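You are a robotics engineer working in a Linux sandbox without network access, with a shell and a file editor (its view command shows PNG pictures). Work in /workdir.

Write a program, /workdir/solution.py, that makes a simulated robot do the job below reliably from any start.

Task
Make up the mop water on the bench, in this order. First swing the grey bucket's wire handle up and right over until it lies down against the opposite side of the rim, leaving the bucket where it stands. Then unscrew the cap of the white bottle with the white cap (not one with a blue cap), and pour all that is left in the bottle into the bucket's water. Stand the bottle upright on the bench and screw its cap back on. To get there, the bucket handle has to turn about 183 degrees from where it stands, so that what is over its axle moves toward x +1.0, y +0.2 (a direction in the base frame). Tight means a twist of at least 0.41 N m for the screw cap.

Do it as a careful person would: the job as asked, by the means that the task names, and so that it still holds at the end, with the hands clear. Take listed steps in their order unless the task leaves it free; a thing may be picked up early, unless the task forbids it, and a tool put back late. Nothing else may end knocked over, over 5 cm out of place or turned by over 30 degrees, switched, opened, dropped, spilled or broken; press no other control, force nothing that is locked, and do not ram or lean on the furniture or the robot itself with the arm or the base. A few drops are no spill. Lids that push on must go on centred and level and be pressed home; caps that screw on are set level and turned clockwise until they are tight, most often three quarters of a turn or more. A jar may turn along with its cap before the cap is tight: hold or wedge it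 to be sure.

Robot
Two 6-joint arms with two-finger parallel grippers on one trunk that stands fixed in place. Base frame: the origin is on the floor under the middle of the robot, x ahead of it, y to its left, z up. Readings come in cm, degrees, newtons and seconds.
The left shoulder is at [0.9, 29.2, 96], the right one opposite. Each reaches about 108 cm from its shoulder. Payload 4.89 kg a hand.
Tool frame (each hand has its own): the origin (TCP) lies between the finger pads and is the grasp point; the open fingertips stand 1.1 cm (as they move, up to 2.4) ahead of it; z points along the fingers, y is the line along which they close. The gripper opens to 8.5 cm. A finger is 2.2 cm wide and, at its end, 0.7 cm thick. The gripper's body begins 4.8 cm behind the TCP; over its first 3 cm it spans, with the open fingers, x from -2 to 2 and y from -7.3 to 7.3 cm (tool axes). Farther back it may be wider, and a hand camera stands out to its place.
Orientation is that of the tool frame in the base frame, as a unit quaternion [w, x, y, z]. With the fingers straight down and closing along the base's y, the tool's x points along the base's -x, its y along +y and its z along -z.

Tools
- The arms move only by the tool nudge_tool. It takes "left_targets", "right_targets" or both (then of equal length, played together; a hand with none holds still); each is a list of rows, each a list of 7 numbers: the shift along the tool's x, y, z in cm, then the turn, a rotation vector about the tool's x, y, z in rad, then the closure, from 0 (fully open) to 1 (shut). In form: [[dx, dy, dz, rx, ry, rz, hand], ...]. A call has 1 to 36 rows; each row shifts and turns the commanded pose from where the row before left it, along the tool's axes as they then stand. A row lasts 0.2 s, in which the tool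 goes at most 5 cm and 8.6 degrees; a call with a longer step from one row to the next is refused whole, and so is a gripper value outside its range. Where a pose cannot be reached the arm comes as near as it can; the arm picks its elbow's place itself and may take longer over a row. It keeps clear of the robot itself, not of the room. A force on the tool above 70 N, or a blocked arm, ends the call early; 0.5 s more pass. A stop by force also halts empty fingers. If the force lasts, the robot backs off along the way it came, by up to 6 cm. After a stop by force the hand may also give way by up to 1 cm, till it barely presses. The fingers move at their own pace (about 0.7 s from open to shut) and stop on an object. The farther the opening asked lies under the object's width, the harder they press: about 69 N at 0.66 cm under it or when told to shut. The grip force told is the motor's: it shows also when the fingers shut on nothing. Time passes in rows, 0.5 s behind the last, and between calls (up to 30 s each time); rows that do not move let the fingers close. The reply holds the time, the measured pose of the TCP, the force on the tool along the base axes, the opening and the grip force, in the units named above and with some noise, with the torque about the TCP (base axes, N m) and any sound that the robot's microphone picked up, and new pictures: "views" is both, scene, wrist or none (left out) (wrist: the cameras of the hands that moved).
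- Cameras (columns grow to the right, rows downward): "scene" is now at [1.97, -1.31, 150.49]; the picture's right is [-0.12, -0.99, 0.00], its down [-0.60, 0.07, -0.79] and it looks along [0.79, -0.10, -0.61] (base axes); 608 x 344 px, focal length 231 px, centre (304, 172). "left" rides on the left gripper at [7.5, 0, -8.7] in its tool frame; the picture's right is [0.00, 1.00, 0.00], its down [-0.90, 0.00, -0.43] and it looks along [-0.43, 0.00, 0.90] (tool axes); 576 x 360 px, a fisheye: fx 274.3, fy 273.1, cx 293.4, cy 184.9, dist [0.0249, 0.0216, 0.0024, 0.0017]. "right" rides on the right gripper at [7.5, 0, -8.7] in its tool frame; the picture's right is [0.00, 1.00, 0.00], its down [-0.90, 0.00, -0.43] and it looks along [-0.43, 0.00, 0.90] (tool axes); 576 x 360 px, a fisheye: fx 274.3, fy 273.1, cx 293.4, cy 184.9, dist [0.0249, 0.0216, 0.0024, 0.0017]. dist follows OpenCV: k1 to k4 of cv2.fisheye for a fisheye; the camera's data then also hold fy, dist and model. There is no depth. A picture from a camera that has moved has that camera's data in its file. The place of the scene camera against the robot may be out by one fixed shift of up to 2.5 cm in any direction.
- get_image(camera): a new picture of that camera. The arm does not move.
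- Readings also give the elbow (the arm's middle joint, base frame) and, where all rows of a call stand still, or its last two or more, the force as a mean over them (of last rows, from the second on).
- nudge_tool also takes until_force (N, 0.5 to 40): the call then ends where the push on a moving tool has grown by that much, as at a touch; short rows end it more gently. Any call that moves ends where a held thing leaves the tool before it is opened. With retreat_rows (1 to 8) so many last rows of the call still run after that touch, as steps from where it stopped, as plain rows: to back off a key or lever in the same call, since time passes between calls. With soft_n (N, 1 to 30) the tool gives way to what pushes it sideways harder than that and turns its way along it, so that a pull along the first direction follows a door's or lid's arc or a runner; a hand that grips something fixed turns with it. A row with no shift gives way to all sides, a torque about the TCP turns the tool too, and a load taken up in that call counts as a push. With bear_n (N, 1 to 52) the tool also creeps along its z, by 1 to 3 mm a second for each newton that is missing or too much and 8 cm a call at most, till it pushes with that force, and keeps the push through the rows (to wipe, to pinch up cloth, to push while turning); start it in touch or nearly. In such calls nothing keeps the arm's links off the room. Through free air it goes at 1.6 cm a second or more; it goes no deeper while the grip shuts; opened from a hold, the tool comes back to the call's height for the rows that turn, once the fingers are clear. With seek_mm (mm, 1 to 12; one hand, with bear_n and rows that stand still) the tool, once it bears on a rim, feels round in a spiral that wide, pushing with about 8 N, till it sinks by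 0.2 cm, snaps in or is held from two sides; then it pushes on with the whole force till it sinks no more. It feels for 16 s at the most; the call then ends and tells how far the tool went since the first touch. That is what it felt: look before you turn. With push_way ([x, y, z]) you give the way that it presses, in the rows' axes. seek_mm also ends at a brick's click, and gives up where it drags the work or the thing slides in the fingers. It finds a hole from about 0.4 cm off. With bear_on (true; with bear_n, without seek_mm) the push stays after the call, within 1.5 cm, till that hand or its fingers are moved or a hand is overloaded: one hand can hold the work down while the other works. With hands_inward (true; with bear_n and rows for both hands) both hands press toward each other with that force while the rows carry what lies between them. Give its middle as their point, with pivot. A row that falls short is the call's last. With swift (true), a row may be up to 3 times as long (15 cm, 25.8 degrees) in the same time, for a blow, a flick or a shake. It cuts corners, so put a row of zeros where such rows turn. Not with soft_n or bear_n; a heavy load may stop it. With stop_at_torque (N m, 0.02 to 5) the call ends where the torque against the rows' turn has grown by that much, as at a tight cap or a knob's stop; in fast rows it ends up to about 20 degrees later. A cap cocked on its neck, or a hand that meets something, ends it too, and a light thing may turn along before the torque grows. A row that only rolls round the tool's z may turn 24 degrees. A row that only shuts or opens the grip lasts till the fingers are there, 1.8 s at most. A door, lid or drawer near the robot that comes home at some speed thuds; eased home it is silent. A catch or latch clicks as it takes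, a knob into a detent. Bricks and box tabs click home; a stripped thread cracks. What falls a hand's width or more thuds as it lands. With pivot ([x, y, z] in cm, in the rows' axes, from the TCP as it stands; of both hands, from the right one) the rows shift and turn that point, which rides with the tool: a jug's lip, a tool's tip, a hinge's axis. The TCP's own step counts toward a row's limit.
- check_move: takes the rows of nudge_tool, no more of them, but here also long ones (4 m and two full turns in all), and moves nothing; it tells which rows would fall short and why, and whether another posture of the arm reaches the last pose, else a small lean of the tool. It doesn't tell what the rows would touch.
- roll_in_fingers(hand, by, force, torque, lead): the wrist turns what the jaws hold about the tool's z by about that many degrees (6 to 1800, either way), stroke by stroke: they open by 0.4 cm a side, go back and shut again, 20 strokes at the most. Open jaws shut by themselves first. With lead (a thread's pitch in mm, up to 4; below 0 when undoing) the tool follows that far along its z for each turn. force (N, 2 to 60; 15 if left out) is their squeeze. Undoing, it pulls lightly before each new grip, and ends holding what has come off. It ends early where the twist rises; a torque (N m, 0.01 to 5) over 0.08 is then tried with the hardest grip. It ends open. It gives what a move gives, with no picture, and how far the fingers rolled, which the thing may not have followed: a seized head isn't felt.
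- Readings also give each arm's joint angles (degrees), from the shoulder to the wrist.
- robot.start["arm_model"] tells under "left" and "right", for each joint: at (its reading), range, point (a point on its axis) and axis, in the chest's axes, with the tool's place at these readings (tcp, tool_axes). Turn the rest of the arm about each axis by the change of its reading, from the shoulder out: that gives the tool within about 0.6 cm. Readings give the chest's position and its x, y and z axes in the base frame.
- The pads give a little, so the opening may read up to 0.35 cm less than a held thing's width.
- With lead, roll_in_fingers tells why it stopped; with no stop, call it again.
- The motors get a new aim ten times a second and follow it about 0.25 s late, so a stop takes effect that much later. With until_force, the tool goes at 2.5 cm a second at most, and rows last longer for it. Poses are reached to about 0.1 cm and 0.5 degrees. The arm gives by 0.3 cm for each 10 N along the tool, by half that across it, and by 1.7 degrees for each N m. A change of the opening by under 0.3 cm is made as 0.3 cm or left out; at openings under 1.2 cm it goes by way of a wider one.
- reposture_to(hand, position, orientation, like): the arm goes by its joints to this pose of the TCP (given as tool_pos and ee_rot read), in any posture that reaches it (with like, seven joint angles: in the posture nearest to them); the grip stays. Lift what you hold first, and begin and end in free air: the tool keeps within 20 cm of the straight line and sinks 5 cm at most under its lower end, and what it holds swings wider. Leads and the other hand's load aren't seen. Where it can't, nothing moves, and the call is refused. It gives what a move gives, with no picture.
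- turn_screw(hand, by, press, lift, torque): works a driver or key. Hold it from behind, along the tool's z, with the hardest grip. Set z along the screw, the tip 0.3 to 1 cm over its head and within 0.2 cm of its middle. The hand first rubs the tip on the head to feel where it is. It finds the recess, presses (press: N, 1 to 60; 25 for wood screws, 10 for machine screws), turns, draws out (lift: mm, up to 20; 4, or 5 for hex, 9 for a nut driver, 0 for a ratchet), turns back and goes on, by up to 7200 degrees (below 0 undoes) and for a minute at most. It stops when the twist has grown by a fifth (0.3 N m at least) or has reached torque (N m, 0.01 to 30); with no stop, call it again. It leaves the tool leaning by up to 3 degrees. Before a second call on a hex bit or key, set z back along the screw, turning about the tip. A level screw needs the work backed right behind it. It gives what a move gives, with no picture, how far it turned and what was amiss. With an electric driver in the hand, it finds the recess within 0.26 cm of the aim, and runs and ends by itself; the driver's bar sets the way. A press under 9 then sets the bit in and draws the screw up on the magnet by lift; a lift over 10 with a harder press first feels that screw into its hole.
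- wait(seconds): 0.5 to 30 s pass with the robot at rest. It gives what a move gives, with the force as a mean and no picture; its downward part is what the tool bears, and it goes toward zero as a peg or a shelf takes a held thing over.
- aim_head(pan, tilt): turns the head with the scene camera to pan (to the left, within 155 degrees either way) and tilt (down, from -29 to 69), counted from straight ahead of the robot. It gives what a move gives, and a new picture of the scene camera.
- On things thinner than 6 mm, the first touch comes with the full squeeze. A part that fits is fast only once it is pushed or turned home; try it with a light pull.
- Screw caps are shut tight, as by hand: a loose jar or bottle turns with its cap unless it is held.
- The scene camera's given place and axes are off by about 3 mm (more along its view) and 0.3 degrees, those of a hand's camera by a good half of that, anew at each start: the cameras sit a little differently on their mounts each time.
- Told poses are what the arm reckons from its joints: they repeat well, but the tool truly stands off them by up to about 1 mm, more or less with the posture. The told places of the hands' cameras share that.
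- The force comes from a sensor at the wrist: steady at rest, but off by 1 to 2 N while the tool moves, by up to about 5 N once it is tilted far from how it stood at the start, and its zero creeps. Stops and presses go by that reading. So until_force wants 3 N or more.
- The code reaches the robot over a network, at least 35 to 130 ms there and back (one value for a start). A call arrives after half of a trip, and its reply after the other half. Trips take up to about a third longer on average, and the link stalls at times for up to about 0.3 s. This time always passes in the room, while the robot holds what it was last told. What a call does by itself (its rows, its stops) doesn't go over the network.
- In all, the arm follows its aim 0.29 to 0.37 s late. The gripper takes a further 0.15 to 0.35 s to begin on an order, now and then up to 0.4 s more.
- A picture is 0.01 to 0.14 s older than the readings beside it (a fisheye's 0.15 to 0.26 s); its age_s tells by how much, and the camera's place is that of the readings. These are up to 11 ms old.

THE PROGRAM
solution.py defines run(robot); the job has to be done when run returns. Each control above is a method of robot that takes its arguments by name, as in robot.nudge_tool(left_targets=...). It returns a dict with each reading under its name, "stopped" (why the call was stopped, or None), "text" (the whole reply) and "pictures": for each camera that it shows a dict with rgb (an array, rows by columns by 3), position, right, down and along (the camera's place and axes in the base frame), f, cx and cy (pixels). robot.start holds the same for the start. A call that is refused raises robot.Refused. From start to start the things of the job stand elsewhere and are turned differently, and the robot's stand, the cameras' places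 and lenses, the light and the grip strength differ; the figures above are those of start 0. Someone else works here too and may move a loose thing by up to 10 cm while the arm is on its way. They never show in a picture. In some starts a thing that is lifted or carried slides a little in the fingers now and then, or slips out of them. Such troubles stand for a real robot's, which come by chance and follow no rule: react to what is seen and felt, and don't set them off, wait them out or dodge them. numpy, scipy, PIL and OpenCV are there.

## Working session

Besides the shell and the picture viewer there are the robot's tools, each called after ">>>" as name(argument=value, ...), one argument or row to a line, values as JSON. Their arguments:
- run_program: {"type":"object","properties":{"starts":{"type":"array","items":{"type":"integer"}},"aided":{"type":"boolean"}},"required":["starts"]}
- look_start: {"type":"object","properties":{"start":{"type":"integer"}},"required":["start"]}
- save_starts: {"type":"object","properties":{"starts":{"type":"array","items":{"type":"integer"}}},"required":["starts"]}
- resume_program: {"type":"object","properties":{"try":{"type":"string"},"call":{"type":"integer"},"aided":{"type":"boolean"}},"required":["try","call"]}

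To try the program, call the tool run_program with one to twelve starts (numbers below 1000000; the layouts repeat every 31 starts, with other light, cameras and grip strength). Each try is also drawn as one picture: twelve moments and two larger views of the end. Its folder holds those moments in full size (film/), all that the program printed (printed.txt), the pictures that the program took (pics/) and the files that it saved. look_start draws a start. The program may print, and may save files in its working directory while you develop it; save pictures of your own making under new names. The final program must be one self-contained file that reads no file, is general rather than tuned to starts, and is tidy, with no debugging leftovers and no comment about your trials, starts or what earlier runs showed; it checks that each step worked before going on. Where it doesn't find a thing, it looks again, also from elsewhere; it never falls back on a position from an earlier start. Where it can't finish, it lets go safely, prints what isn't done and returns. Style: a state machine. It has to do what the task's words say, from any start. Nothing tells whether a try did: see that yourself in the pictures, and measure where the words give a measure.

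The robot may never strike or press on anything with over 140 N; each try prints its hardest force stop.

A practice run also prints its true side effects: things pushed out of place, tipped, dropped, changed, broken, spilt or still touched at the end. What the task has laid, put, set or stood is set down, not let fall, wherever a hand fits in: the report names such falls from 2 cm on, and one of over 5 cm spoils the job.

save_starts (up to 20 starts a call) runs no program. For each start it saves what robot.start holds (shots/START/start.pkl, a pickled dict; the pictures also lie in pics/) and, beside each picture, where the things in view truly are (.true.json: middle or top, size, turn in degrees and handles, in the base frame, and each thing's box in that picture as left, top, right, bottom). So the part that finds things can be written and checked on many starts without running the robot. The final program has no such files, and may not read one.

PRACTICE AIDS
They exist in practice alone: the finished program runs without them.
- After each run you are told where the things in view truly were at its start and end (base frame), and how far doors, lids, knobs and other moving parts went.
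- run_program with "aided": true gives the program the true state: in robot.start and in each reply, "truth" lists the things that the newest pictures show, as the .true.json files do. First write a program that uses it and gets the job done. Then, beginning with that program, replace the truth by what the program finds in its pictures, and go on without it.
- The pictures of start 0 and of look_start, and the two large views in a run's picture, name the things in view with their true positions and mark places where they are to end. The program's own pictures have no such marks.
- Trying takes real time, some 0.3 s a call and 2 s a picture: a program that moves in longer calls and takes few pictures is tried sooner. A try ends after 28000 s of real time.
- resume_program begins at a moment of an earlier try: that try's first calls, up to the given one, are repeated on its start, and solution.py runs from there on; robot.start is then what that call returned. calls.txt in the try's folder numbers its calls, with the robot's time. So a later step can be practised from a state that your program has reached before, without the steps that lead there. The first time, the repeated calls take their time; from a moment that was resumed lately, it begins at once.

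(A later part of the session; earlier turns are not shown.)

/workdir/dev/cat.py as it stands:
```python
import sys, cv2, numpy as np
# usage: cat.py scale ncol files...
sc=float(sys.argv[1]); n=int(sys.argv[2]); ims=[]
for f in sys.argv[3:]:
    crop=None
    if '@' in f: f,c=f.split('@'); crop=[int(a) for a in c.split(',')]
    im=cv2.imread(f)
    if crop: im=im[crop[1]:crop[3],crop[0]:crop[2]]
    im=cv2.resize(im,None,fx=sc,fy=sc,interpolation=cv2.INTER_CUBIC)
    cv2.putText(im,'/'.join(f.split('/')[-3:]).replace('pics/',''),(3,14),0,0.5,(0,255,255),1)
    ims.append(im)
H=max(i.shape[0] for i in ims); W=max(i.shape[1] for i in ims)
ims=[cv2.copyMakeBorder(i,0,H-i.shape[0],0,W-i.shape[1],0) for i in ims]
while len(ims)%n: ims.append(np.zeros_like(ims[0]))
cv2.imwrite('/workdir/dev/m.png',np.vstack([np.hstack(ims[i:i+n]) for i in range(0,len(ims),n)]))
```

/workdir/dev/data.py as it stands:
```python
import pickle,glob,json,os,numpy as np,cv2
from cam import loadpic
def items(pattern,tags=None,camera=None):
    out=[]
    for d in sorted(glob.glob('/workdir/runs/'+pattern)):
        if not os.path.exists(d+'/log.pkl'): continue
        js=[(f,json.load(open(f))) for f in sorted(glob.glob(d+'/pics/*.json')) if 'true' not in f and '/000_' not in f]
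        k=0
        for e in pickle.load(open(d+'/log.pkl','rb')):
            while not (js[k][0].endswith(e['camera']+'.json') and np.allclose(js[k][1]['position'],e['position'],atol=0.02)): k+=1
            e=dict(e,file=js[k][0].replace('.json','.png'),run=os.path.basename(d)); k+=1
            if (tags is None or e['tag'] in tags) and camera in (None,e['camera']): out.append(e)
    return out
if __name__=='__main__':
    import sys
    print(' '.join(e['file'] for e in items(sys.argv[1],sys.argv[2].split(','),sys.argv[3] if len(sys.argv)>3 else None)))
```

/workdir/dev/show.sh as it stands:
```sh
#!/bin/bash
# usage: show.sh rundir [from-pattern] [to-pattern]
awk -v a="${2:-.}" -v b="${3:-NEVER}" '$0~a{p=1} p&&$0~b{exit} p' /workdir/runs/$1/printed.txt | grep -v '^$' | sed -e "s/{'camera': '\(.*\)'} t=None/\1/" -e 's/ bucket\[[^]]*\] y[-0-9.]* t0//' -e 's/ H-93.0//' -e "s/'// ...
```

>>> run_program(
  starts=[22,3,9,13,25,46,27,29,20,11,47,36],
  aided=true,
)

```text
start 22: the program ran to its end; ended at 248 s after 99 calls; force stops 0; side effects: none; picture: runs/017_start22/film.png
truly, at the start (base frame, cm): bucket handle middle [66.4, -5.0, 109.8], turned to 93.0 degrees (shut 93.0, open -93.0); neutral cleaner bottle middle [69.8, -32.9, 96.6], turned 38.0 degrees; bucket middle [63.6, 8.0, 99.2], turned 12.0 degrees
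truly, at the end (base frame, cm): bucket handle middle [60.9, 21.0, 109.8], turned to -93.0 degrees (shut 93.0, open -93.0); neutral cleaner bottle middle [58.3, -27.9, 96.6], turned 83.0 degrees; bucket middle [63.6, 8.0, 99.2], turned 12.0 degrees; pad bench top top [92.3, 10.0, 86.0], turned -90.0 degrees; screw cap middle [58.3, -27.9, 106.6], turned -15.0 degrees; glove drawer middle [69.0, -45.7, 71.9], slid to 0.0 (shut 0.0, open 40.0); damp mop pad middle [88.0, -19.0, 86.5], its own corners [[81.9, 0.9, 86.5], [80.6, -38.5, 86.5], [94.1, -38.9, 86.5], [95.4, 0.4, 86.5]], 100% lying open
truly, parts that move: bucket handle turns from 93 (shut) to -93 (open) degrees: 93 at the start, -93 to 93 on the way, -93 at the end; brush drawer slides from 0 (shut) to 400 (open) mm: 0 at the start, 0 to 0 on the way, 0 at the end; trigger turns from 0 (shut) to 20 (open) degrees: -0 at the start, -0 to -0 on the way, -0 at the end; glove drawer slides from 0 (shut) to 400 (open) mm: 0 at the start, 0 to 0 on the way, 0 at the end

start 3: the program ran to its end; ended at 218 s after 84 calls; force stops 0; side effects: none; picture: runs/017_start3/film.png
truly, at the start (base frame, cm): bucket handle middle [63.5, -3.4, 109.8], turned to 93.0 degrees (shut 93.0, open -93.0); neutral cleaner bottle middle [66.9, -36.1, 96.6], turned -25.0 degrees; bucket middle [62.1, 9.8, 99.2], turned 6.0 degrees
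truly, at the end (base frame, cm): bucket handle middle [60.8, 23.0, 109.8], turned to -93.0 degrees (shut 93.0, open -93.0); neutral cleaner bottle middle [67.1, -36.3, 96.6], turned -26.0 degrees; bucket middle [62.2, 9.8, 99.2], turned 6.0 degrees; pad bench top top [92.3, 5.0, 86.0], turned -90.0 degrees; screw cap middle [67.1, -36.3, 106.6], turned -114.0 degrees; damp mop pad middle [88.0, -24.0, 86.5], its own corners [[81.9, -4.1, 86.5], [80.6, -43.5, 86.5], [94.1, -43.9, 86.5], [95.4, -4.6, 86.5]], 100% lying open; glove drawer middle [69.0, -50.7, 71.9], slid to 0.0 (shut 0.0, open 40.0); sponge middle [91.0, -55.0, 87.6]
truly, parts that move: bucket handle turns from 93 (shut) to -93 (open) degrees: 93 at the start, -93 to 93 on the way, -93 at the end; brush drawer slides from 0 (shut) to 400 (open) mm: 0 at the start, 0 to 0 on the way, 0 at the end; glove drawer slides from 0 (shut) to 400 (open) mm: 0 at the start, 0 to 0 on the way, 0 at the end

start 9: the program ran to its end; ended at 234 s after 95 calls; force stops 0; side effects: none; picture: runs/017_start9/film.png
truly, at the start (base frame, cm): bucket handle middle [67.1, 9.0, 109.8], turned to 93.0 degrees (shut 93.0, open -93.0); neutral cleaner bottle middle [79.2, -27.9, 96.6], turned -172.0 degrees; bucket middle [69.5, 22.1, 99.2], turned -11.0 degrees; pad bench top top [97.3, 10.0, 86.0], turned -90.0 degrees
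truly, at the end (base frame, cm): bucket handle middle [71.9, 35.2, 109.8], turned to -93.0 degrees (shut 93.0, open -93.0); neutral cleaner bottle middle [69.4, -14.0, 96.6], turned 174.0 degrees; bucket middle [69.5, 22.1, 99.2], turned -10.0 degrees; pad bench top top [97.3, 10.0, 86.0], turned -90.0 degrees; screw cap middle [69.4, -14.0, 106.6], turned 83.0 degrees; damp mop pad middle [93.0, -19.0, 86.5], its own corners [[86.9, 0.9, 86.5], [85.6, -38.5, 86.5], [99.1, -38.9, 86.5], [100.4, 0.4, 86.5]], 100% lying open; brush drawer middle [74.0, 10.0, 71.9], slid to 0.0 (shut 0.0, open 40.0)
truly, parts that move: bucket handle turns from 93 (shut) to -93 (open) degrees: 93 at the start, -93 to 93 on the way, -93 at the end; brush drawer slides from 0 (shut) to 400 (open) mm: 0 at the start, 0 to 0 on the way, 0 at the end; trigger turns from 0 (shut) to 20 (open) degrees: -0 at the start, -0 to -0 on the way, -0 at the end; glove drawer slides from 0 (shut) to 400 (open) mm: 0 at the start, 0 to 0 on the way, 0 at the end

start 13: the program ran to its end; ended at 240 s after 86 calls; force stops 0; side effects: none; picture: runs/017_start13/film.png
truly, at the start (base frame, cm): bucket handle middle [43.5, 18.9, 109.8], turned to 93.0 degrees (shut 93.0, open -93.0); neutral cleaner bottle middle [60.6, -28.2, 96.6], turned 143.0 degrees; bucket middle [56.3, 22.3, 99.2], turned -75.0 degrees; pad bench top top [87.3, 10.0, 86.0], turned -90.0 degrees; screw cap middle [60.6, -28.2, 106.6], turned 143.0 degrees
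truly, at the end (base frame, cm): neutral cleaner bottle middle [60.8, -28.4, 96.6], turned 142.0 degrees; bucket middle [56.5, 22.2, 99.2], turned -75.0 degrees; pad bench top top [87.3, 10.0, 86.0], turned -90.0 degrees; screw cap middle [60.8, -28.4, 106.6], turned 53.0 degrees; damp mop pad middle [83.0, -19.0, 86.5], its own corners [[76.9, 0.9, 86.5], [75.6, -38.5, 86.5], [89.1, -38.9, 86.5], [90.4, 0.4, 86.5]], 100% lying open; glove drawer middle [64.0, -45.7, 71.9], slid to 0.0 (shut 0.0, open 40.0); brush drawer middle [64.0, 10.0, 71.9], slid to 0.0 (shut 0.0, open 40.0)
truly, parts that move: bucket handle turns from 93 (shut) to -93 (open) degrees: 93 at the start, -93 to 93 on the way, -93 at the end; brush drawer slides from 0 (shut) to 400 (open) mm: 0 at the start, 0 to 0 on the way, 0 at the end; glove drawer slides from 0 (shut) to 400 (open) mm: 0 at the start, 0 to 0 on the way, 0 at the end

start 25: the program ran to its end; ended at 53 s after 27 calls; force stops 0; side effects: none; picture: runs/017_start25/film.png
truly, at the start (base frame, cm): bucket handle middle [47.9, 6.2, 109.8], turned to 93.0 degrees (shut 93.0, open -93.0); neutral cleaner bottle middle [63.8, -39.1, 96.6], turned 61.0 degrees; bucket middle [61.0, 8.1, 99.2], turned -82.0 degrees
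truly, at the end (base frame, cm): bucket handle middle [74.2, 9.9, 109.8], turned to -93.0 degrees (shut 93.0, open -93.0); neutral cleaner bottle middle [63.8, -39.1, 96.6], turned 61.0 degrees; bucket middle [61.1, 8.0, 99.2], turned -82.0 degrees; pad bench top top [92.3, 5.0, 86.0], turned -90.0 degrees; screw cap middle [63.8, -39.1, 106.6], turned 61.0 degrees; damp mop pad middle [88.0, -24.0, 86.5], its own corners [[81.9, -4.1, 86.5], [80.6, -43.5, 86.5], [94.1, -43.9, 86.5], [95.4, -4.6, 86.5]], 100% lying open; sponge middle [91.0, -55.0, 87.6]
truly, parts that move: bucket handle turns from 93 (shut) to -93 (open) degrees: 93 at the start, -93 to 93 on the way, -93 at the end; brush drawer slides from 0 (shut) to 400 (open) mm: 0 at the start, 0 to 0 on the way, 0 at the end

start 46: the program ran to its end; ended at 59 s after 32 calls; force stops 0; side effects: flask neutral/cap is still touched; picture: runs/017_start46/film.png
truly, at the start (base frame, cm): bucket handle middle [75.2, 15.6, 109.8], turned to 93.0 degrees (shut 93.0, open -93.0); neutral cleaner bottle middle [55.0, -28.9, 96.6], turned -160.0 degrees; bucket middle [62.3, 18.7, 99.2], turned 77.0 degrees; pad bench top top [92.3, 10.0, 86.0], turned -90.0 degrees; screw cap middle [55.0, -28.9, 106.6], turned -160.0 degrees
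truly, at the end (base frame, cm): bucket handle middle [49.3, 21.8, 109.8], turned to -93.0 degrees (shut 93.0, open -93.0); neutral cleaner bottle middle [62.4, -19.1, 97.1], turned -169.0 degrees; bucket middle [62.2, 18.7, 99.2], turned 77.0 degrees; pad bench top top [92.3, 10.0, 86.0], turned -90.0 degrees; screw cap middle [63.1, -16.7, 106.8], turned -169.0 degrees; damp mop pad middle [88.0, -19.0, 86.5], its own corners [[81.9, 0.9, 86.5], [80.6, -38.5, 86.5], [94.1, -38.9, 86.5], [95.4, 0.4, 86.5]], 100% lying open
truly, parts that move: bucket handle turns from 93 (shut) to -93 (open) degrees: 93 at the start, -93 to 93 on the way, -93 at the end; brush drawer slides from 0 (shut) to 400 (open) mm: 0 at the start, 0 to 0 on the way, 0 at the end; glove drawer slides from 0 (shut) to 400 (open) mm: 0 at the start, 0 to 0 on the way, 0 at the end

start 27: the program ran to its end; ended at 243 s after 98 calls; force stops 0; side effects: none; picture: runs/017_start27/film.png
truly, at the start (base frame, cm): bucket handle middle [63.5, -8.8, 109.8], turned to 93.0 degrees (shut 93.0, open -93.0); neutral cleaner bottle middle [64.4, -17.8, 96.6], turned 36.0 degrees; bucket middle [63.2, 4.5, 99.2], turned 1.0 degrees; screw cap middle [64.4, -17.8, 106.6], turned 36.0 degrees
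truly, at the end (base frame, cm): bucket handle middle [63.0, 17.8, 109.8], turned to -93.0 degrees (shut 93.0, open -93.0); neutral cleaner bottle middle [58.3, -31.8, 96.6], turned 65.0 degrees; bucket middle [63.3, 4.5, 99.2], turned 1.0 degrees; pad bench top top [92.3, 10.0, 86.0], turned -90.0 degrees; screw cap middle [58.3, -31.8, 106.6], turned -17.0 degrees; glove drawer middle [69.0, -45.7, 71.9], slid to 0.0 (shut 0.0, open 40.0); damp mop pad middle [88.0, -19.0, 86.5], its own corners [[81.9, 0.9, 86.5], [80.6, -38.5, 86.5], [94.1, -38.9, 86.5], [95.4, 0.4, 86.5]], 100% lying open
truly, parts that move: bucket handle turns from 93 (shut) to -93 (open) degrees: 93 at the start, -93 to 93 on the way, -93 at the end; brush drawer slides from 0 (shut) to 400 (open) mm: 0 at the start, 0 to 0 on the way, 0 at the end; glove drawer slides from 0 (shut) to 400 (open) mm: 0 at the start, 0 to 0 on the way, 0 at the end

start 29: the program ran to its end; ended at 238 s after 96 calls; force stops 0; side effects: none; picture: runs/017_start29/film.png
truly, at the start (base frame, cm): bucket handle middle [68.9, 9.3, 109.8], turned to 93.0 degrees (shut 93.0, open -93.0); neutral cleaner bottle middle [79.6, -17.0, 96.6], turned -137.0 degrees; bucket middle [66.8, 22.4, 99.2], turned 9.0 degrees; pad bench top top [97.3, 10.0, 86.0], turned -90.0 degrees
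truly, at the end (base frame, cm): bucket handle middle [64.7, 35.6, 109.8], turned to -93.0 degrees (shut 93.0, open -93.0); neutral cleaner bottle middle [69.5, -13.7, 96.6], turned -96.0 degrees; bucket middle [66.8, 22.4, 99.2], turned 9.0 degrees; pad bench top top [97.3, 10.0, 86.0], turned -90.0 degrees; screw cap middle [69.5, -13.7, 106.6], turned 175.0 degrees; damp mop pad middle [93.0, -19.0, 86.5], its own corners [[86.9, 0.9, 86.5], [85.6, -38.4, 86.5], [99.1, -38.9, 86.5], [100.4, 0.4, 86.5]], 100% lying open; brush drawer middle [74.0, 10.0, 71.9], slid to 0.0 (shut 0.0, open 40.0)
truly, parts that move: bucket handle turns from 93 (shut) to -93 (open) degrees: 93 at the start, -93 to 93 on the way, -93 at the end; brush drawer slides from 0 (shut) to 400 (open) mm: 0 at the start, 0 to 0 on the way, 0 at the end; glove drawer slides from 0 (shut) to 400 (open) mm: 0 at the start, 0 to 0 on the way, 0 at the end

start 20: the program ran to its end; ended at 257 s after 98 calls; force stops 0; side effects: none; picture: runs/017_start20/film.png
truly, at the start (base frame, cm): bucket handle middle [61.0, -3.3, 109.8], turned to 93.0 degrees (shut 93.0, open -93.0); neutral cleaner bottle middle [68.6, -39.2, 96.6], turned -56.0 degrees; bucket middle [61.0, 10.0, 99.2], turned 0.0 degrees
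truly, at the end (base frame, cm): bucket handle middle [61.1, 23.4, 109.8], turned to -93.0 degrees (shut 93.0, open -93.0); neutral cleaner bottle middle [56.3, -25.9, 96.6], turned -12.0 degrees; bucket middle [61.1, 10.1, 99.2], turned 0.0 degrees; pad bench top top [87.3, 5.0, 86.0], turned -90.0 degrees; screw cap middle [56.3, -25.9, 106.6], turned -107.0 degrees; damp mop pad middle [83.0, -24.0, 86.5], its own corners [[76.9, -4.1, 86.5], [75.6, -43.5, 86.5], [89.1, -43.9, 86.5], [90.4, -4.6, 86.5]], 100% lying open; brush drawer middle [64.0, 5.0, 71.9], slid to 0.0 (shut 0.0, open 40.0); glove drawer middle [64.0, -50.7, 71.9], slid to 0.0 (shut 0.0, open 40.0)
truly, parts that move: bucket handle turns from 93 (shut) to -93 (open) degrees: 93 at the start, -93 to 93 on the way, -93 at the end; brush drawer slides from 0 (shut) to 400 (open) mm: 0 at the start, 0 to 0 on the way, 0 at the end; trigger turns from 0 (shut) to 20 (open) degrees: -0 at the start, -0 to -0 on the way, -0 at the end; glove drawer slides from 0 (shut) to 400 (open) mm: 0 at the start, 0 to 0 on the way, 0 at the end

start 11: the program ran to its end; ended at 269 s after 87 calls; force stops 0; side effects: none; picture: runs/017_start11/film.png
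truly, at the start (base frame, cm): bucket handle middle [63.4, 9.0, 109.8], turned to 93.0 degrees (shut 93.0, open -93.0); neutral cleaner bottle middle [74.3, -28.1, 96.6], turned 62.0 degrees; bucket middle [64.1, 22.3, 99.2], turned -3.0 degrees; pad bench top top [92.3, 15.0, 86.0], turned -90.0 degrees
truly, at the end (base frame, cm): neutral cleaner bottle middle [73.4, -27.6, 96.6], turned 56.0 degrees; bucket middle [64.1, 22.4, 99.2], turned -3.0 degrees; pad bench top top [92.3, 15.0, 86.0], turned -90.0 degrees; screw cap middle [73.4, -27.6, 106.6], turned -29.0 degrees; damp mop pad middle [88.0, -14.0, 86.5], its own corners [[81.9, 5.9, 86.5], [80.6, -33.5, 86.5], [94.1, -33.9, 86.5], [95.4, 5.4, 86.5]], 100% lying open; glove drawer middle [69.0, -40.7, 71.9], slid to 0.0 (shut 0.0, open 40.0); sponge middle [91.0, -45.0, 87.6]; trigger middle [109.7, -42.5, 109.2], turned to -0.0 degrees (shut 0.0, open 20.0); spray head middle [110.6, -45.0, 101.0], turned -70.0 degrees; hand mop frame middle [107.0, -13.0, 90.2], turned -89.0 degrees
truly, parts that move: bucket handle turns from 93 (shut) to -93 (open) degrees: 93 at the start, -93 to 93 on the way, -93 at the end; brush drawer slides from 0 (shut) to 400 (open) mm: 0 at the start, 0 to 0 on the way, 0 at the end; trigger turns from 0 (shut) to 20 (open) degrees: -0 at the start, -0 to -0 on the way, -0 at the end; glove drawer slides from 0 (shut) to 400 (open) mm: 0 at the start, 0 to 0 on the way, 0 at the end

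start 47: the program ran to its end; ended at 236 s after 98 calls; force stops 0; side effects: none; picture: runs/017_start47/film.png
truly, at the start (base frame, cm): bucket handle middle [55.5, -1.5, 109.8], turned to 93.0 degrees (shut 93.0, open -93.0); neutral cleaner bottle middle [65.3, -23.6, 96.6], turned 54.0 degrees; bucket middle [67.6, 3.9, 99.2], turned -66.0 degrees; screw cap middle [65.3, -23.6, 106.6], turned 54.0 degrees
truly, at the end (base frame, cm): bucket handle middle [79.8, 9.2, 109.8], turned to -93.0 degrees (shut 93.0, open -93.0); neutral cleaner bottle middle [63.3, -32.3, 96.6], turned 84.0 degrees; bucket middle [67.7, 3.8, 99.2], turned -66.0 degrees; pad bench top top [97.3, 15.0, 86.0], turned -90.0 degrees; screw cap middle [63.3, -32.3, 106.6], turned -18.0 degrees; glove drawer middle [74.0, -40.7, 71.9], slid to 0.0 (shut 0.0, open 40.0); damp mop pad middle [93.0, -14.0, 86.5], its own corners [[86.9, 5.9, 86.5], [85.6, -33.5, 86.5], [99.1, -33.9, 86.5], [100.4, 5.4, 86.5]], 100% lying open
truly, parts that move: bucket handle turns from 93 (shut) to -93 (open) degrees: 93 at the start, -93 to 93 on the way, -93 at the end; brush drawer slides from 0 (shut) to 400 (open) mm: 0 at the start, 0 to 0 on the way, 0 at the end; glove drawer slides from 0 (shut) to 400 (open) mm: 0 at the start, 0 to 0 on the way, 0 at the end

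start 36: the program ran to its end; ended at 242 s after 98 calls; force stops 0; side effects: none; picture: runs/017_start36/film.png
truly, at the start (base frame, cm): bucket handle middle [66.0, 1.7, 109.8], turned to 93.0 degrees (shut 93.0, open -93.0); neutral cleaner bottle middle [64.5, -31.7, 96.6], turned -149.0 degrees; bucket middle [66.0, 15.0, 99.2], turned 0.0 degrees
truly, at the end (base frame, cm): bucket handle middle [66.0, 28.3, 109.8], turned to -93.0 degrees (shut 93.0, open -93.0); neutral cleaner bottle middle [61.4, -21.1, 96.6], turned -117.0 degrees; bucket middle [66.0, 15.0, 99.2], turned 0.0 degrees; pad bench top top [92.3, 10.0, 86.0], turned -90.0 degrees; screw cap middle [61.4, -21.1, 106.6], turned 169.0 degrees; damp mop pad middle [88.0, -19.0, 86.5], its own corners [[81.9, 0.9, 86.5], [80.6, -38.5, 86.5], [94.1, -38.9, 86.5], [95.4, 0.4, 86.5]], 100% lying open; brush drawer middle [69.0, 10.0, 71.9], slid to 0.0 (shut 0.0, open 40.0); glove drawer middle [69.0, -45.7, 71.9], slid to 0.0 (shut 0.0, open 40.0)
truly, parts that move: bucket handle turns from 93 (shut) to -93 (open) degrees: 93 at the start, -93 to 93 on the way, -93 at the end; brush drawer slides from 0 (shut) to 400 (open) mm: 0 at the start, 0 to 0 on the way, 0 at the end; glove drawer slides from 0 (shut) to 400 (open) mm: 0 at the start, 0 to 0 on the way, 0 at the end
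```

```bash
cd /workdir; W=300 dev/show.sh 017_start25 "===== find_bottle" | grep -v "^ *$" | head -12;  W=330 dev/show.sh 017_start46 "== pinched" | grep -v "^ *$"| head -12; grep -h "set down\|MOVED\|cap in hand" runs/017_*/printed.txt | sed -e 's/stopped in row \([0-9]*\) (\([a-z]*\) hand).*got /\2 /' | cut -c1-34 | tr '\n' ';'; grep -ho "heard: [a-z, ]*" runs/017_*/printed.txt | sort | uniq -c; grep -o "fingers rolled: [-0-9.]*" runs/017*/printed.txt | cut -d: -f3 | tr '\n' ' '; grep -c seek_mm runs/017*/printed.txt | tr '\n' ' '
```

```text
===== find_bottle
== findbottle
   #19 nudge  t=38.8 Rx13 p=[60.12,-39.11,126.77] F=[-0.5,-0.5,0.2] T=[0.06,-0.07,0.02] w=8.53 g=0.2 q=[-12,0,0,75,86,88,-12]
   #20 get_i right bottle[63.8,-39.1,96.6] y61.0 t0 cap[63.8,-39.1,106.6] y61.0 t0
===== hold_bottle
   #21 nudge  t=40.9 Rx1 p=[60.11,-39.11,126.77] F=[-0.8,-0.9,0.0] T=[0.11,-0.1,0.03] w=6.05 g=0.0 q=[-12,0,0,75,86,88,-12]
   #22 nudge  t=44.1 Rx12 p=[63.75,-39.12,118.22] F=[-0.6,-0.1,0.7] T=[-0.01,-0.07,0.01] w=6.05 g=0.0 q=[-11,10,0,74,84,90,-90]
   #23 nudge  t=49.1 Lx21 p=[53.63,30.66,143.22] F=[-1.9,1.4,-3.8] T=[-0.61,-0.25,0.13] w=8.45 g=0.0 q=[-35,-10,0,75,30,16,0]
   #24 repos {hand: left} t=50.7 Lx0 p=[59.92,35.04,154.11] F=[-2.0,-0.1,-5.6] T=[-0.67,-0.48,0.24] w=8.45 g=0.0 q=[-35,-10,0,75,31,-16,1]
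TROUBLE the left hand finds no free way
== trouble
   #25 get_i left bottle[63.8,-39.1,96.6] y61.0 t0 cap[63.8,-39.1,106.6] y61.0 t0
== pinched
   #27 get_i right bottle[55.0,-28.9,96.6] y-160.0 t0 cap[55.0,-29.0,106.6] y-160.0 t0
   #28 nudge  t=55.9 Rx4 p=[55.02,-28.94,109.59] F=[0.4,-0.1,-2.0] T=[0.01,0.06,0.02] w=3.35 g=62.3 q=[0,0,0,97,97,90,-13]
   #29 nudge  t=59.1 Rx10 p=[63.85,-18.02,110.43] F=[0.0,-0.1,1.8] T=[0.0,0.05,0.0] w=0.0 g=49.7 q=[10,16,0,77,93,90,21] STOP: stopped in row 10 (right hand): the held thing left the tool; the commanded pose is now the measured one || 
TROUBLE the right hand was stopped: stopped in row 10 (right hand): the held thing left the tool; the commanded pose is now the measured one
== trouble
   #30 get_i left bottle[62.4,-19.1,97.1] y-169.0 t14 cap[63.1,-16.7,106.8] y-169.0 t14
   #31 get_i right bottle[62.4,-19.1,97.1] y-169.0 t14 cap[63.1,-16.7,106.8] y-169.0 t14
   #32 get_i scene bottle[62.4,-19.1,97.1] y-169.0 t14 cap[63.1,-16.7,106.8] y-169.0 t14
set down left 4.219999999999999;cap in hand [-0.02 -0.03  0.2 ] 0;set down left 0.15000000000000568;cap in hand [-0.06 -0.02  0.63] 0;set down right 0.03000000000000113;set down left 0.030000000000001137;cap in hand [-0.01  0.02  0.58] 0;set down right 0.0;set down left 0.04999999999999716;cap in hand [0.07 0.09 0.67] 1;set down right 0.10000000000000853;set down left 3.0799999999999983;cap in hand [-0.    0.04  0.58] 1;set down right 0.01111126056640898;set down left 0.14000000000000057;cap in hand [0.01 0.02 0.61] 0;set down left 0.15000000000000568;cap in hand [-0.07 -0.03  0.62] 0;set down right 0.10000000000000853;set down left 0.29000000000000625;cap in hand [ 0.09 -0.11  0.64] 0;set down right -0.0099999999999909;set down left 0.2600000000000051;cap in hand [-0.06 -0.05  0.29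] 1;set down right -0.0099999999999909;set down left 0.3299999999999983;cap in hand [-0.03  0.06  0.7 ] 1; -331.0  234.0  -331.0  280.0  -331.0  276.0  -331.0  279.0  -331.0  276.0  -331.0  278.0  -331.0  278.0  -331.0  279.0  -331.0  280.0  -331.0  276.0 runs/017_start11/printed.txt:1 runs/017_start13/printed.txt:1 runs/017_start20/printed.txt:1 runs/017_start22/printed.txt:1 runs/017_start25/printed.txt:0 runs/017_start27/printed.txt:1 runs/017_start29/printed.txt:0 runs/017_start3/printed.txt:0 runs/017_start36/printed.txt:1 runs/017_start46/printed.txt:0 runs/017_start47/printed.txt:1 runs/017_start9/printed.txt:0 
```

```bash
cd /workdir && for r in 017_start11 017_start22; do echo $r; W=2000 dev/show.sh $r "===== pour" "===== finish" | sed -e 's/ q=\[[^]]*\]//g' -e '/wait/s/Rx0 p=.*$//' -e 's/; the commanded pose[^|]*//' -e 's/ T=\[[^]]*\]//' | grep -v "^==\|wait" | cut -c1-300; done
```

```text
017_start11
   #47 nudge  t=119.0 Lx8 p=[74.24,-28.1,103.01] F=[0.4,-1.3,-1.4] w=6.73 g=57.9
   #49 nudge  t=128.6 Lx36 p=[63.41,23.6,130.52] F=[0.8,-2.1,-1.1] w=6.73 g=57.7
   #51 get_i left bottle[63.6,23.5,127.9] y60.0 t0 cap[74.4,-28.0,117.0] y-115.0 t0
   #52 nudge  t=138.2 Lx36 p=[67.11,29.33,124.1] F=[1.0,-1.0,-1.1] w=6.73 g=57.3
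   #53 nudge  t=142.9 Lx20 p=[63.74,23.65,126.05] F=[1.0,-0.8,0.3] w=6.73 g=55.6
   #56 get_i left bottle[64.2,24.2,128.4] y-120.0 t166 cap[74.4,-28.0,117.0] y-115.0 t0
   #57 nudge  t=154.4 Lx28 p=[63.73,23.68,130.54] F=[1.7,-1.5,-0.2] w=6.73 g=55.4
   #59 get_i left bottle[63.9,23.6,128.0] y60.0 t0 cap[74.4,-28.0,117.0] y-115.0 t0
   #60 nudge  t=164.8 Lx36 p=[72.39,-26.99,103.24] F=[0.0,-0.8,1.1] w=6.77 g=57.1
   #61 nudge  t=165.8 Lx1 p=[74.21,-28.03,103.21] F=[-0.6,-0.6,6.5] w=6.77 g=56.5
   #63 nudge {until_force: 5} t=168.5 Lx17 p=[74.28,-28.09,103.22] F=[0.6,-0.4,2.4] w=6.77 g=56.6 STOP: stopped in row 3 (left hand): the force on the tool changed by as much as was asked|| 
set down stopped in row 3 (left hand): the force on the tool changed by as much as was asked
   #64 nudge  t=169.8 Lx1 p=[74.27,-28.1,103.22] F=[0.8,-0.6,1.3] w=8.51 g=0.0
   #65 nudge  t=170.9 Lx2 p=[74.28,-28.12,98.94] F=[0.9,-0.5,1.0] w=8.51 g=0.1
   #66 nudge  t=173.1 Lx1 p=[74.28,-28.11,98.93] F=[1.1,-1.4,0.7] w=6.8 g=56.9
   #68 get_i left bottle[73.4,-27.6,96.7] y58.0 t0 cap[74.4,-28.0,117.0] y-115.0 t0
   #69 get_i right bottle[73.4,-27.6,96.7] y58.0 t0 cap[74.4,-28.0,117.0] y-115.0 t0
cap in hand [-0.02 -0.03  0.2 ] 0
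   #70 nudge  t=176.8 Rx6 p=[73.37,-27.58,110.25] F=[-0.2,-0.8,0.6] w=3.37 g=58.4
   #71 get_i left bottle[73.4,-27.6,96.7] y58.0 t0 cap[73.4,-27.6,109.7] y-116.0 t0
   #72 get_i right bottle[73.4,-27.6,96.7] y58.0 t0 cap[73.4,-27.5,109.7] y-116.0 t0
   #73 nudge {until_force: 5} t=179.2 Rx10 p=[73.41,-27.58,108.59] F=[-0.3,-0.1,-0.3] w=3.37 g=57.9 STOP: stopped in row 8 (right hand): the force on the tool changed by as much as was asked|| 
   #74 get_i left bottle[73.4,-27.6,96.6] y58.0 t0 cap[73.4,-27.6,108.0] y-116.0 t0
   #75 nudge {bear_n: 10, seek_mm: 4} t=197.4 Rx10 p=[73.49,-27.56,107.45] F=[-3.9,-2.6,9.0] w=3.37 g=58.4 || the right tool went since the first touch: [0.09, 0.04, 0.0]
   #76 get_i left bottle[73.4,-27.6,96.6] y58.0 t0 cap[73.5,-27.5,106.9] y-117.0 t0
   #77 roll_ {hand: right, by: 720, force: 30, lead: 3, torque: 0.8} t=256.1 Rx0 p=[73.43,-27.64,107.48] F=[-0.1,0.0,-0.2] w=4.92 g=0.1 STOP: the twist at the wrist rose to the torque asked for || fingers rolled: 234.0 | strokes: 7 | stopped: the twist at the wrist rose to the torque asked for
   #78 get_i left bottle[73.4,-27.6,96.6] y58.0 t0 cap[73.4,-27.6,106.6] y-23.0 t0
   #79 get_i right bottle[73.4,-27.6,96.6] y58.0 t0 cap[73.4,-27.6,106.6] y-23.0 t0
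   #80 nudge  t=258.4 Rx1 p=[73.43,-27.64,107.49] F=[-0.1,-0.1,0.4] w=3.37 g=58.9
   #81 nudge {stop_at_torque: 0.8} t=261.2 Rx20 p=[73.42,-27.66,107.49] F=[-0.3,-0.5,0.2] w=3.37 g=59.2 STOP: stopped in row 8 (right hand): the torque grew by the amount asked|| 
017_start22
   #60 nudge  t=144.4 Lx8 p=[58.28,-28.08,103.06] F=[2.0,-0.6,-3.9] w=6.73 g=72.3
   #62 nudge  t=153.0 Lx31 p=[62.28,7.66,130.42] F=[2.4,-0.7,-3.5] w=6.73 g=71.3
   #64 get_i left bottle[62.1,7.8,127.9] y63.0 t1 cap[58.3,-28.0,116.6] y-102.0 t1
   #65 nudge  t=162.6 Lx36 p=[59.05,1.96,123.97] F=[2.5,-0.8,-3.1] w=6.67 g=68.1
   #66 nudge  t=167.3 Lx20 p=[62.32,7.71,125.95] F=[2.0,-0.7,-1.8] w=6.6 g=61.7
   #69 get_i left bottle[61.6,7.4,128.2] y-130.0 t166 cap[58.3,-28.0,116.6] y-102.0 t1
   #70 nudge  t=178.9 Lx28 p=[62.28,7.69,130.41] F=[2.5,-0.8,-1.9] w=6.6 g=62.4
   #72 get_i left bottle[61.9,7.9,128.0] y70.0 t2 cap[58.3,-28.0,116.6] y-102.0 t1
   #73 nudge  t=187.7 Lx32 p=[58.34,-27.95,102.85] F=[1.4,-0.7,-1.6] w=6.6 g=61.6
   #75 nudge {until_force: 5} t=192.3 Lx16 p=[58.41,-27.96,99.05] F=[1.6,-0.5,-0.2] w=6.6 g=61.3 STOP: stopped in row 12 (left hand): the force on the tool changed by as much as was asked|| 
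set down stopped in row 12 (left hand): the force on the tool changed by as much as was asked
   #76 nudge  t=193.6 Lx1 p=[58.41,-27.96,99.04] F=[1.6,-0.4,-0.9] w=8.51 g=0.1
   #77 nudge  t=194.5 Lx1 p=[58.3,-27.93,99.07] F=[1.7,0.0,-0.9] w=8.51 g=0.1
   #78 nudge  t=196.6 Lx1 p=[58.29,-27.92,99.04] F=[2.2,-0.7,-0.8] w=6.63 g=72.8
   #80 get_i left bottle[58.3,-27.9,96.6] y85.0 t0 cap[58.3,-28.0,116.6] y-102.0 t1
   #81 get_i right bottle[58.3,-27.9,96.6] y85.0 t0 cap[58.3,-28.0,116.6] y-102.0 t1
cap in hand [0.07 0.09 0.67] 1
   #82 nudge  t=200.3 Rx6 p=[58.43,-27.9,110.67] F=[0.5,0.2,0.8] w=3.37 g=73.6
   #83 get_i left bottle[58.3,-27.9,96.6] y85.0 t0 cap[58.3,-27.8,109.1] y-102.0 t1
   #84 get_i right bottle[58.3,-27.9,96.6] y85.0 t0 cap[58.3,-27.8,109.1] y-102.0 t1
   #85 nudge {until_force: 5} t=202.3 Rx10 p=[58.45,-27.89,109.69] F=[0.8,-0.1,1.8] w=3.37 g=73.6 STOP: stopped in row 6 (right hand): the force on the tool changed by as much as was asked|| 
   #86 get_i left bottle[58.3,-27.9,96.6] y85.0 t0 cap[58.3,-27.8,108.1] y-102.0 t1
   #87 nudge {bear_n: 10, seek_mm: 4} t=206.7 Rx10 p=[58.38,-27.92,108.49] F=[0.6,0.1,1.8] w=3.37 g=73.9 STOP: stopped in row 10 (right hand): it sank and bears again, or is held from two sides|| the right tool went since the first touch: [0.0, -0.02, -1.18]
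   #88 get_i left bottle[58.3,-27.9,96.6] y85.0 t0 cap[58.3,-27.9,106.9] y-102.0 t0
   #89 roll_ {hand: right, by: 720, force: 30, lead: 3, torque: 0.8} t=236.9 Rx0 p=[58.35,-27.94,108.26] F=[0.6,0.3,0.1] w=4.92 g=0.0 STOP: the twist at the wrist rose to the torque asked for || fingers rolled: 279.0 | strokes: 4 | stopped: the twist at the wrist rose to the torque asked for
   #90 get_i left bottle[58.3,-27.8,96.6] y85.0 t0 cap[58.3,-27.9,106.6] y-14.0 t0
   #91 get_i right bottle[58.3,-27.8,96.6] y85.0 t0 cap[58.3,-27.9,106.6] y-14.0 t0
   #92 nudge  t=238.6 Rx1 p=[58.36,-27.94,108.28] F=[1.1,0.4,0.4] w=3.4 g=73.3
   #93 nudge {stop_at_torque: 0.8} t=240.0 Rx20 p=[58.35,-27.97,108.28] F=[0.2,0.5,0.3] w=3.4 g=73.6 STOP: stopped in row 4 (right hand): the torque grew by the amount asked|| 
```

```bash
cd /workdir/dev && python3 cat.py 0.85 4 $(for r in 017_start46 017_start13 017_start9; do python3 data.py $r survey,overhead; python3 data.py $r prefork | tr ' ' '\n' | grep $( [ $r = 017_start46 ] && echo right || echo left); done) $(for r in 017_start46 017_start13; do python3 data.py $r postfork; python3 data.py $r check left; done)
```

```text
(no output)
```

View /workdir/dev/m.png

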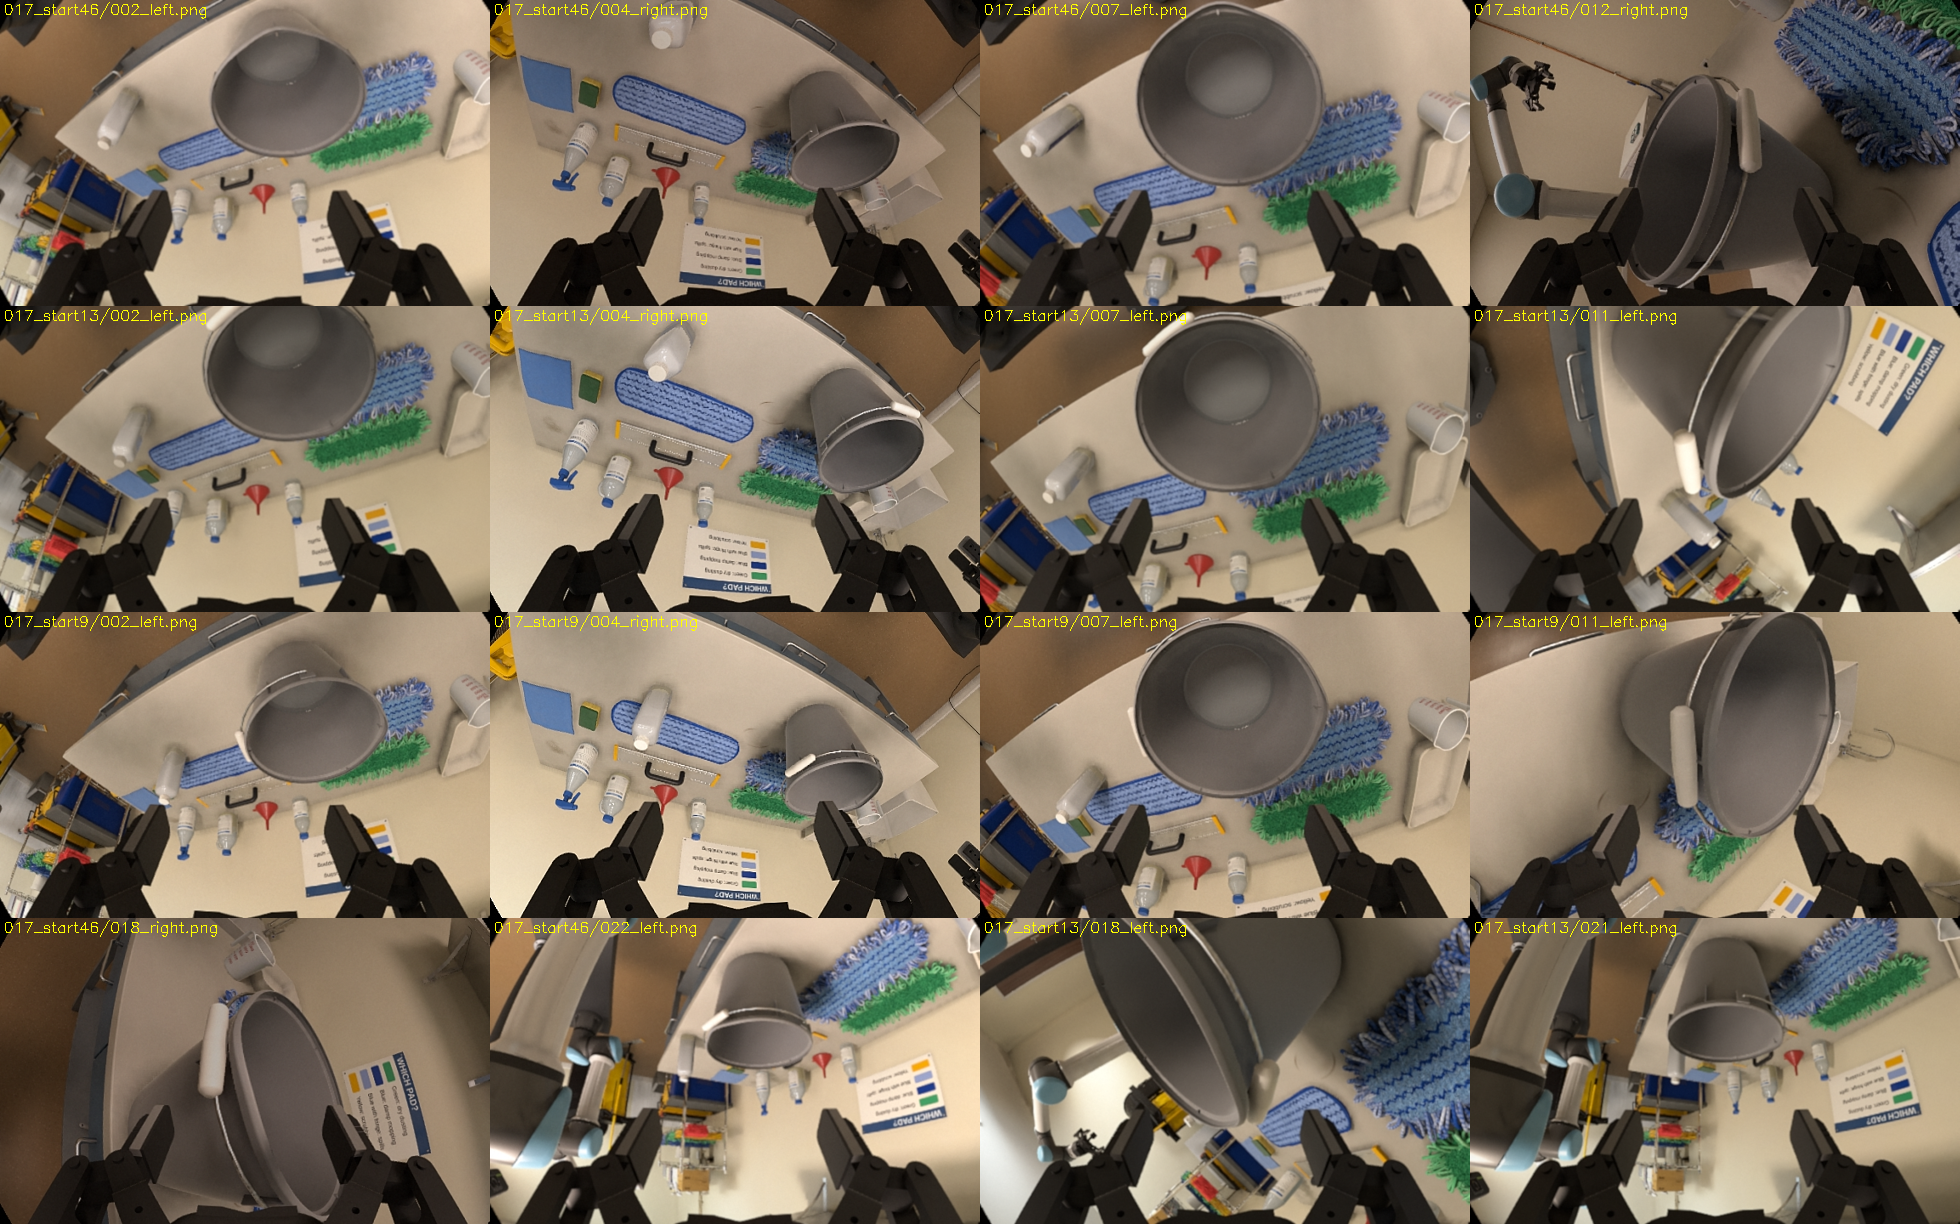

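```bash
cd /workdir/dev && python3 cat.py 1.45 5 $(for r in 017_start22 017_start11 017_start9 017_start27; do for t in findbottle prehold capoff mouth; do python3 data.py $r $t right; done;  python3 data.py $r prehold left; done | sed 's/$/@160,30,430,260/')
```

```text
(no output)
```

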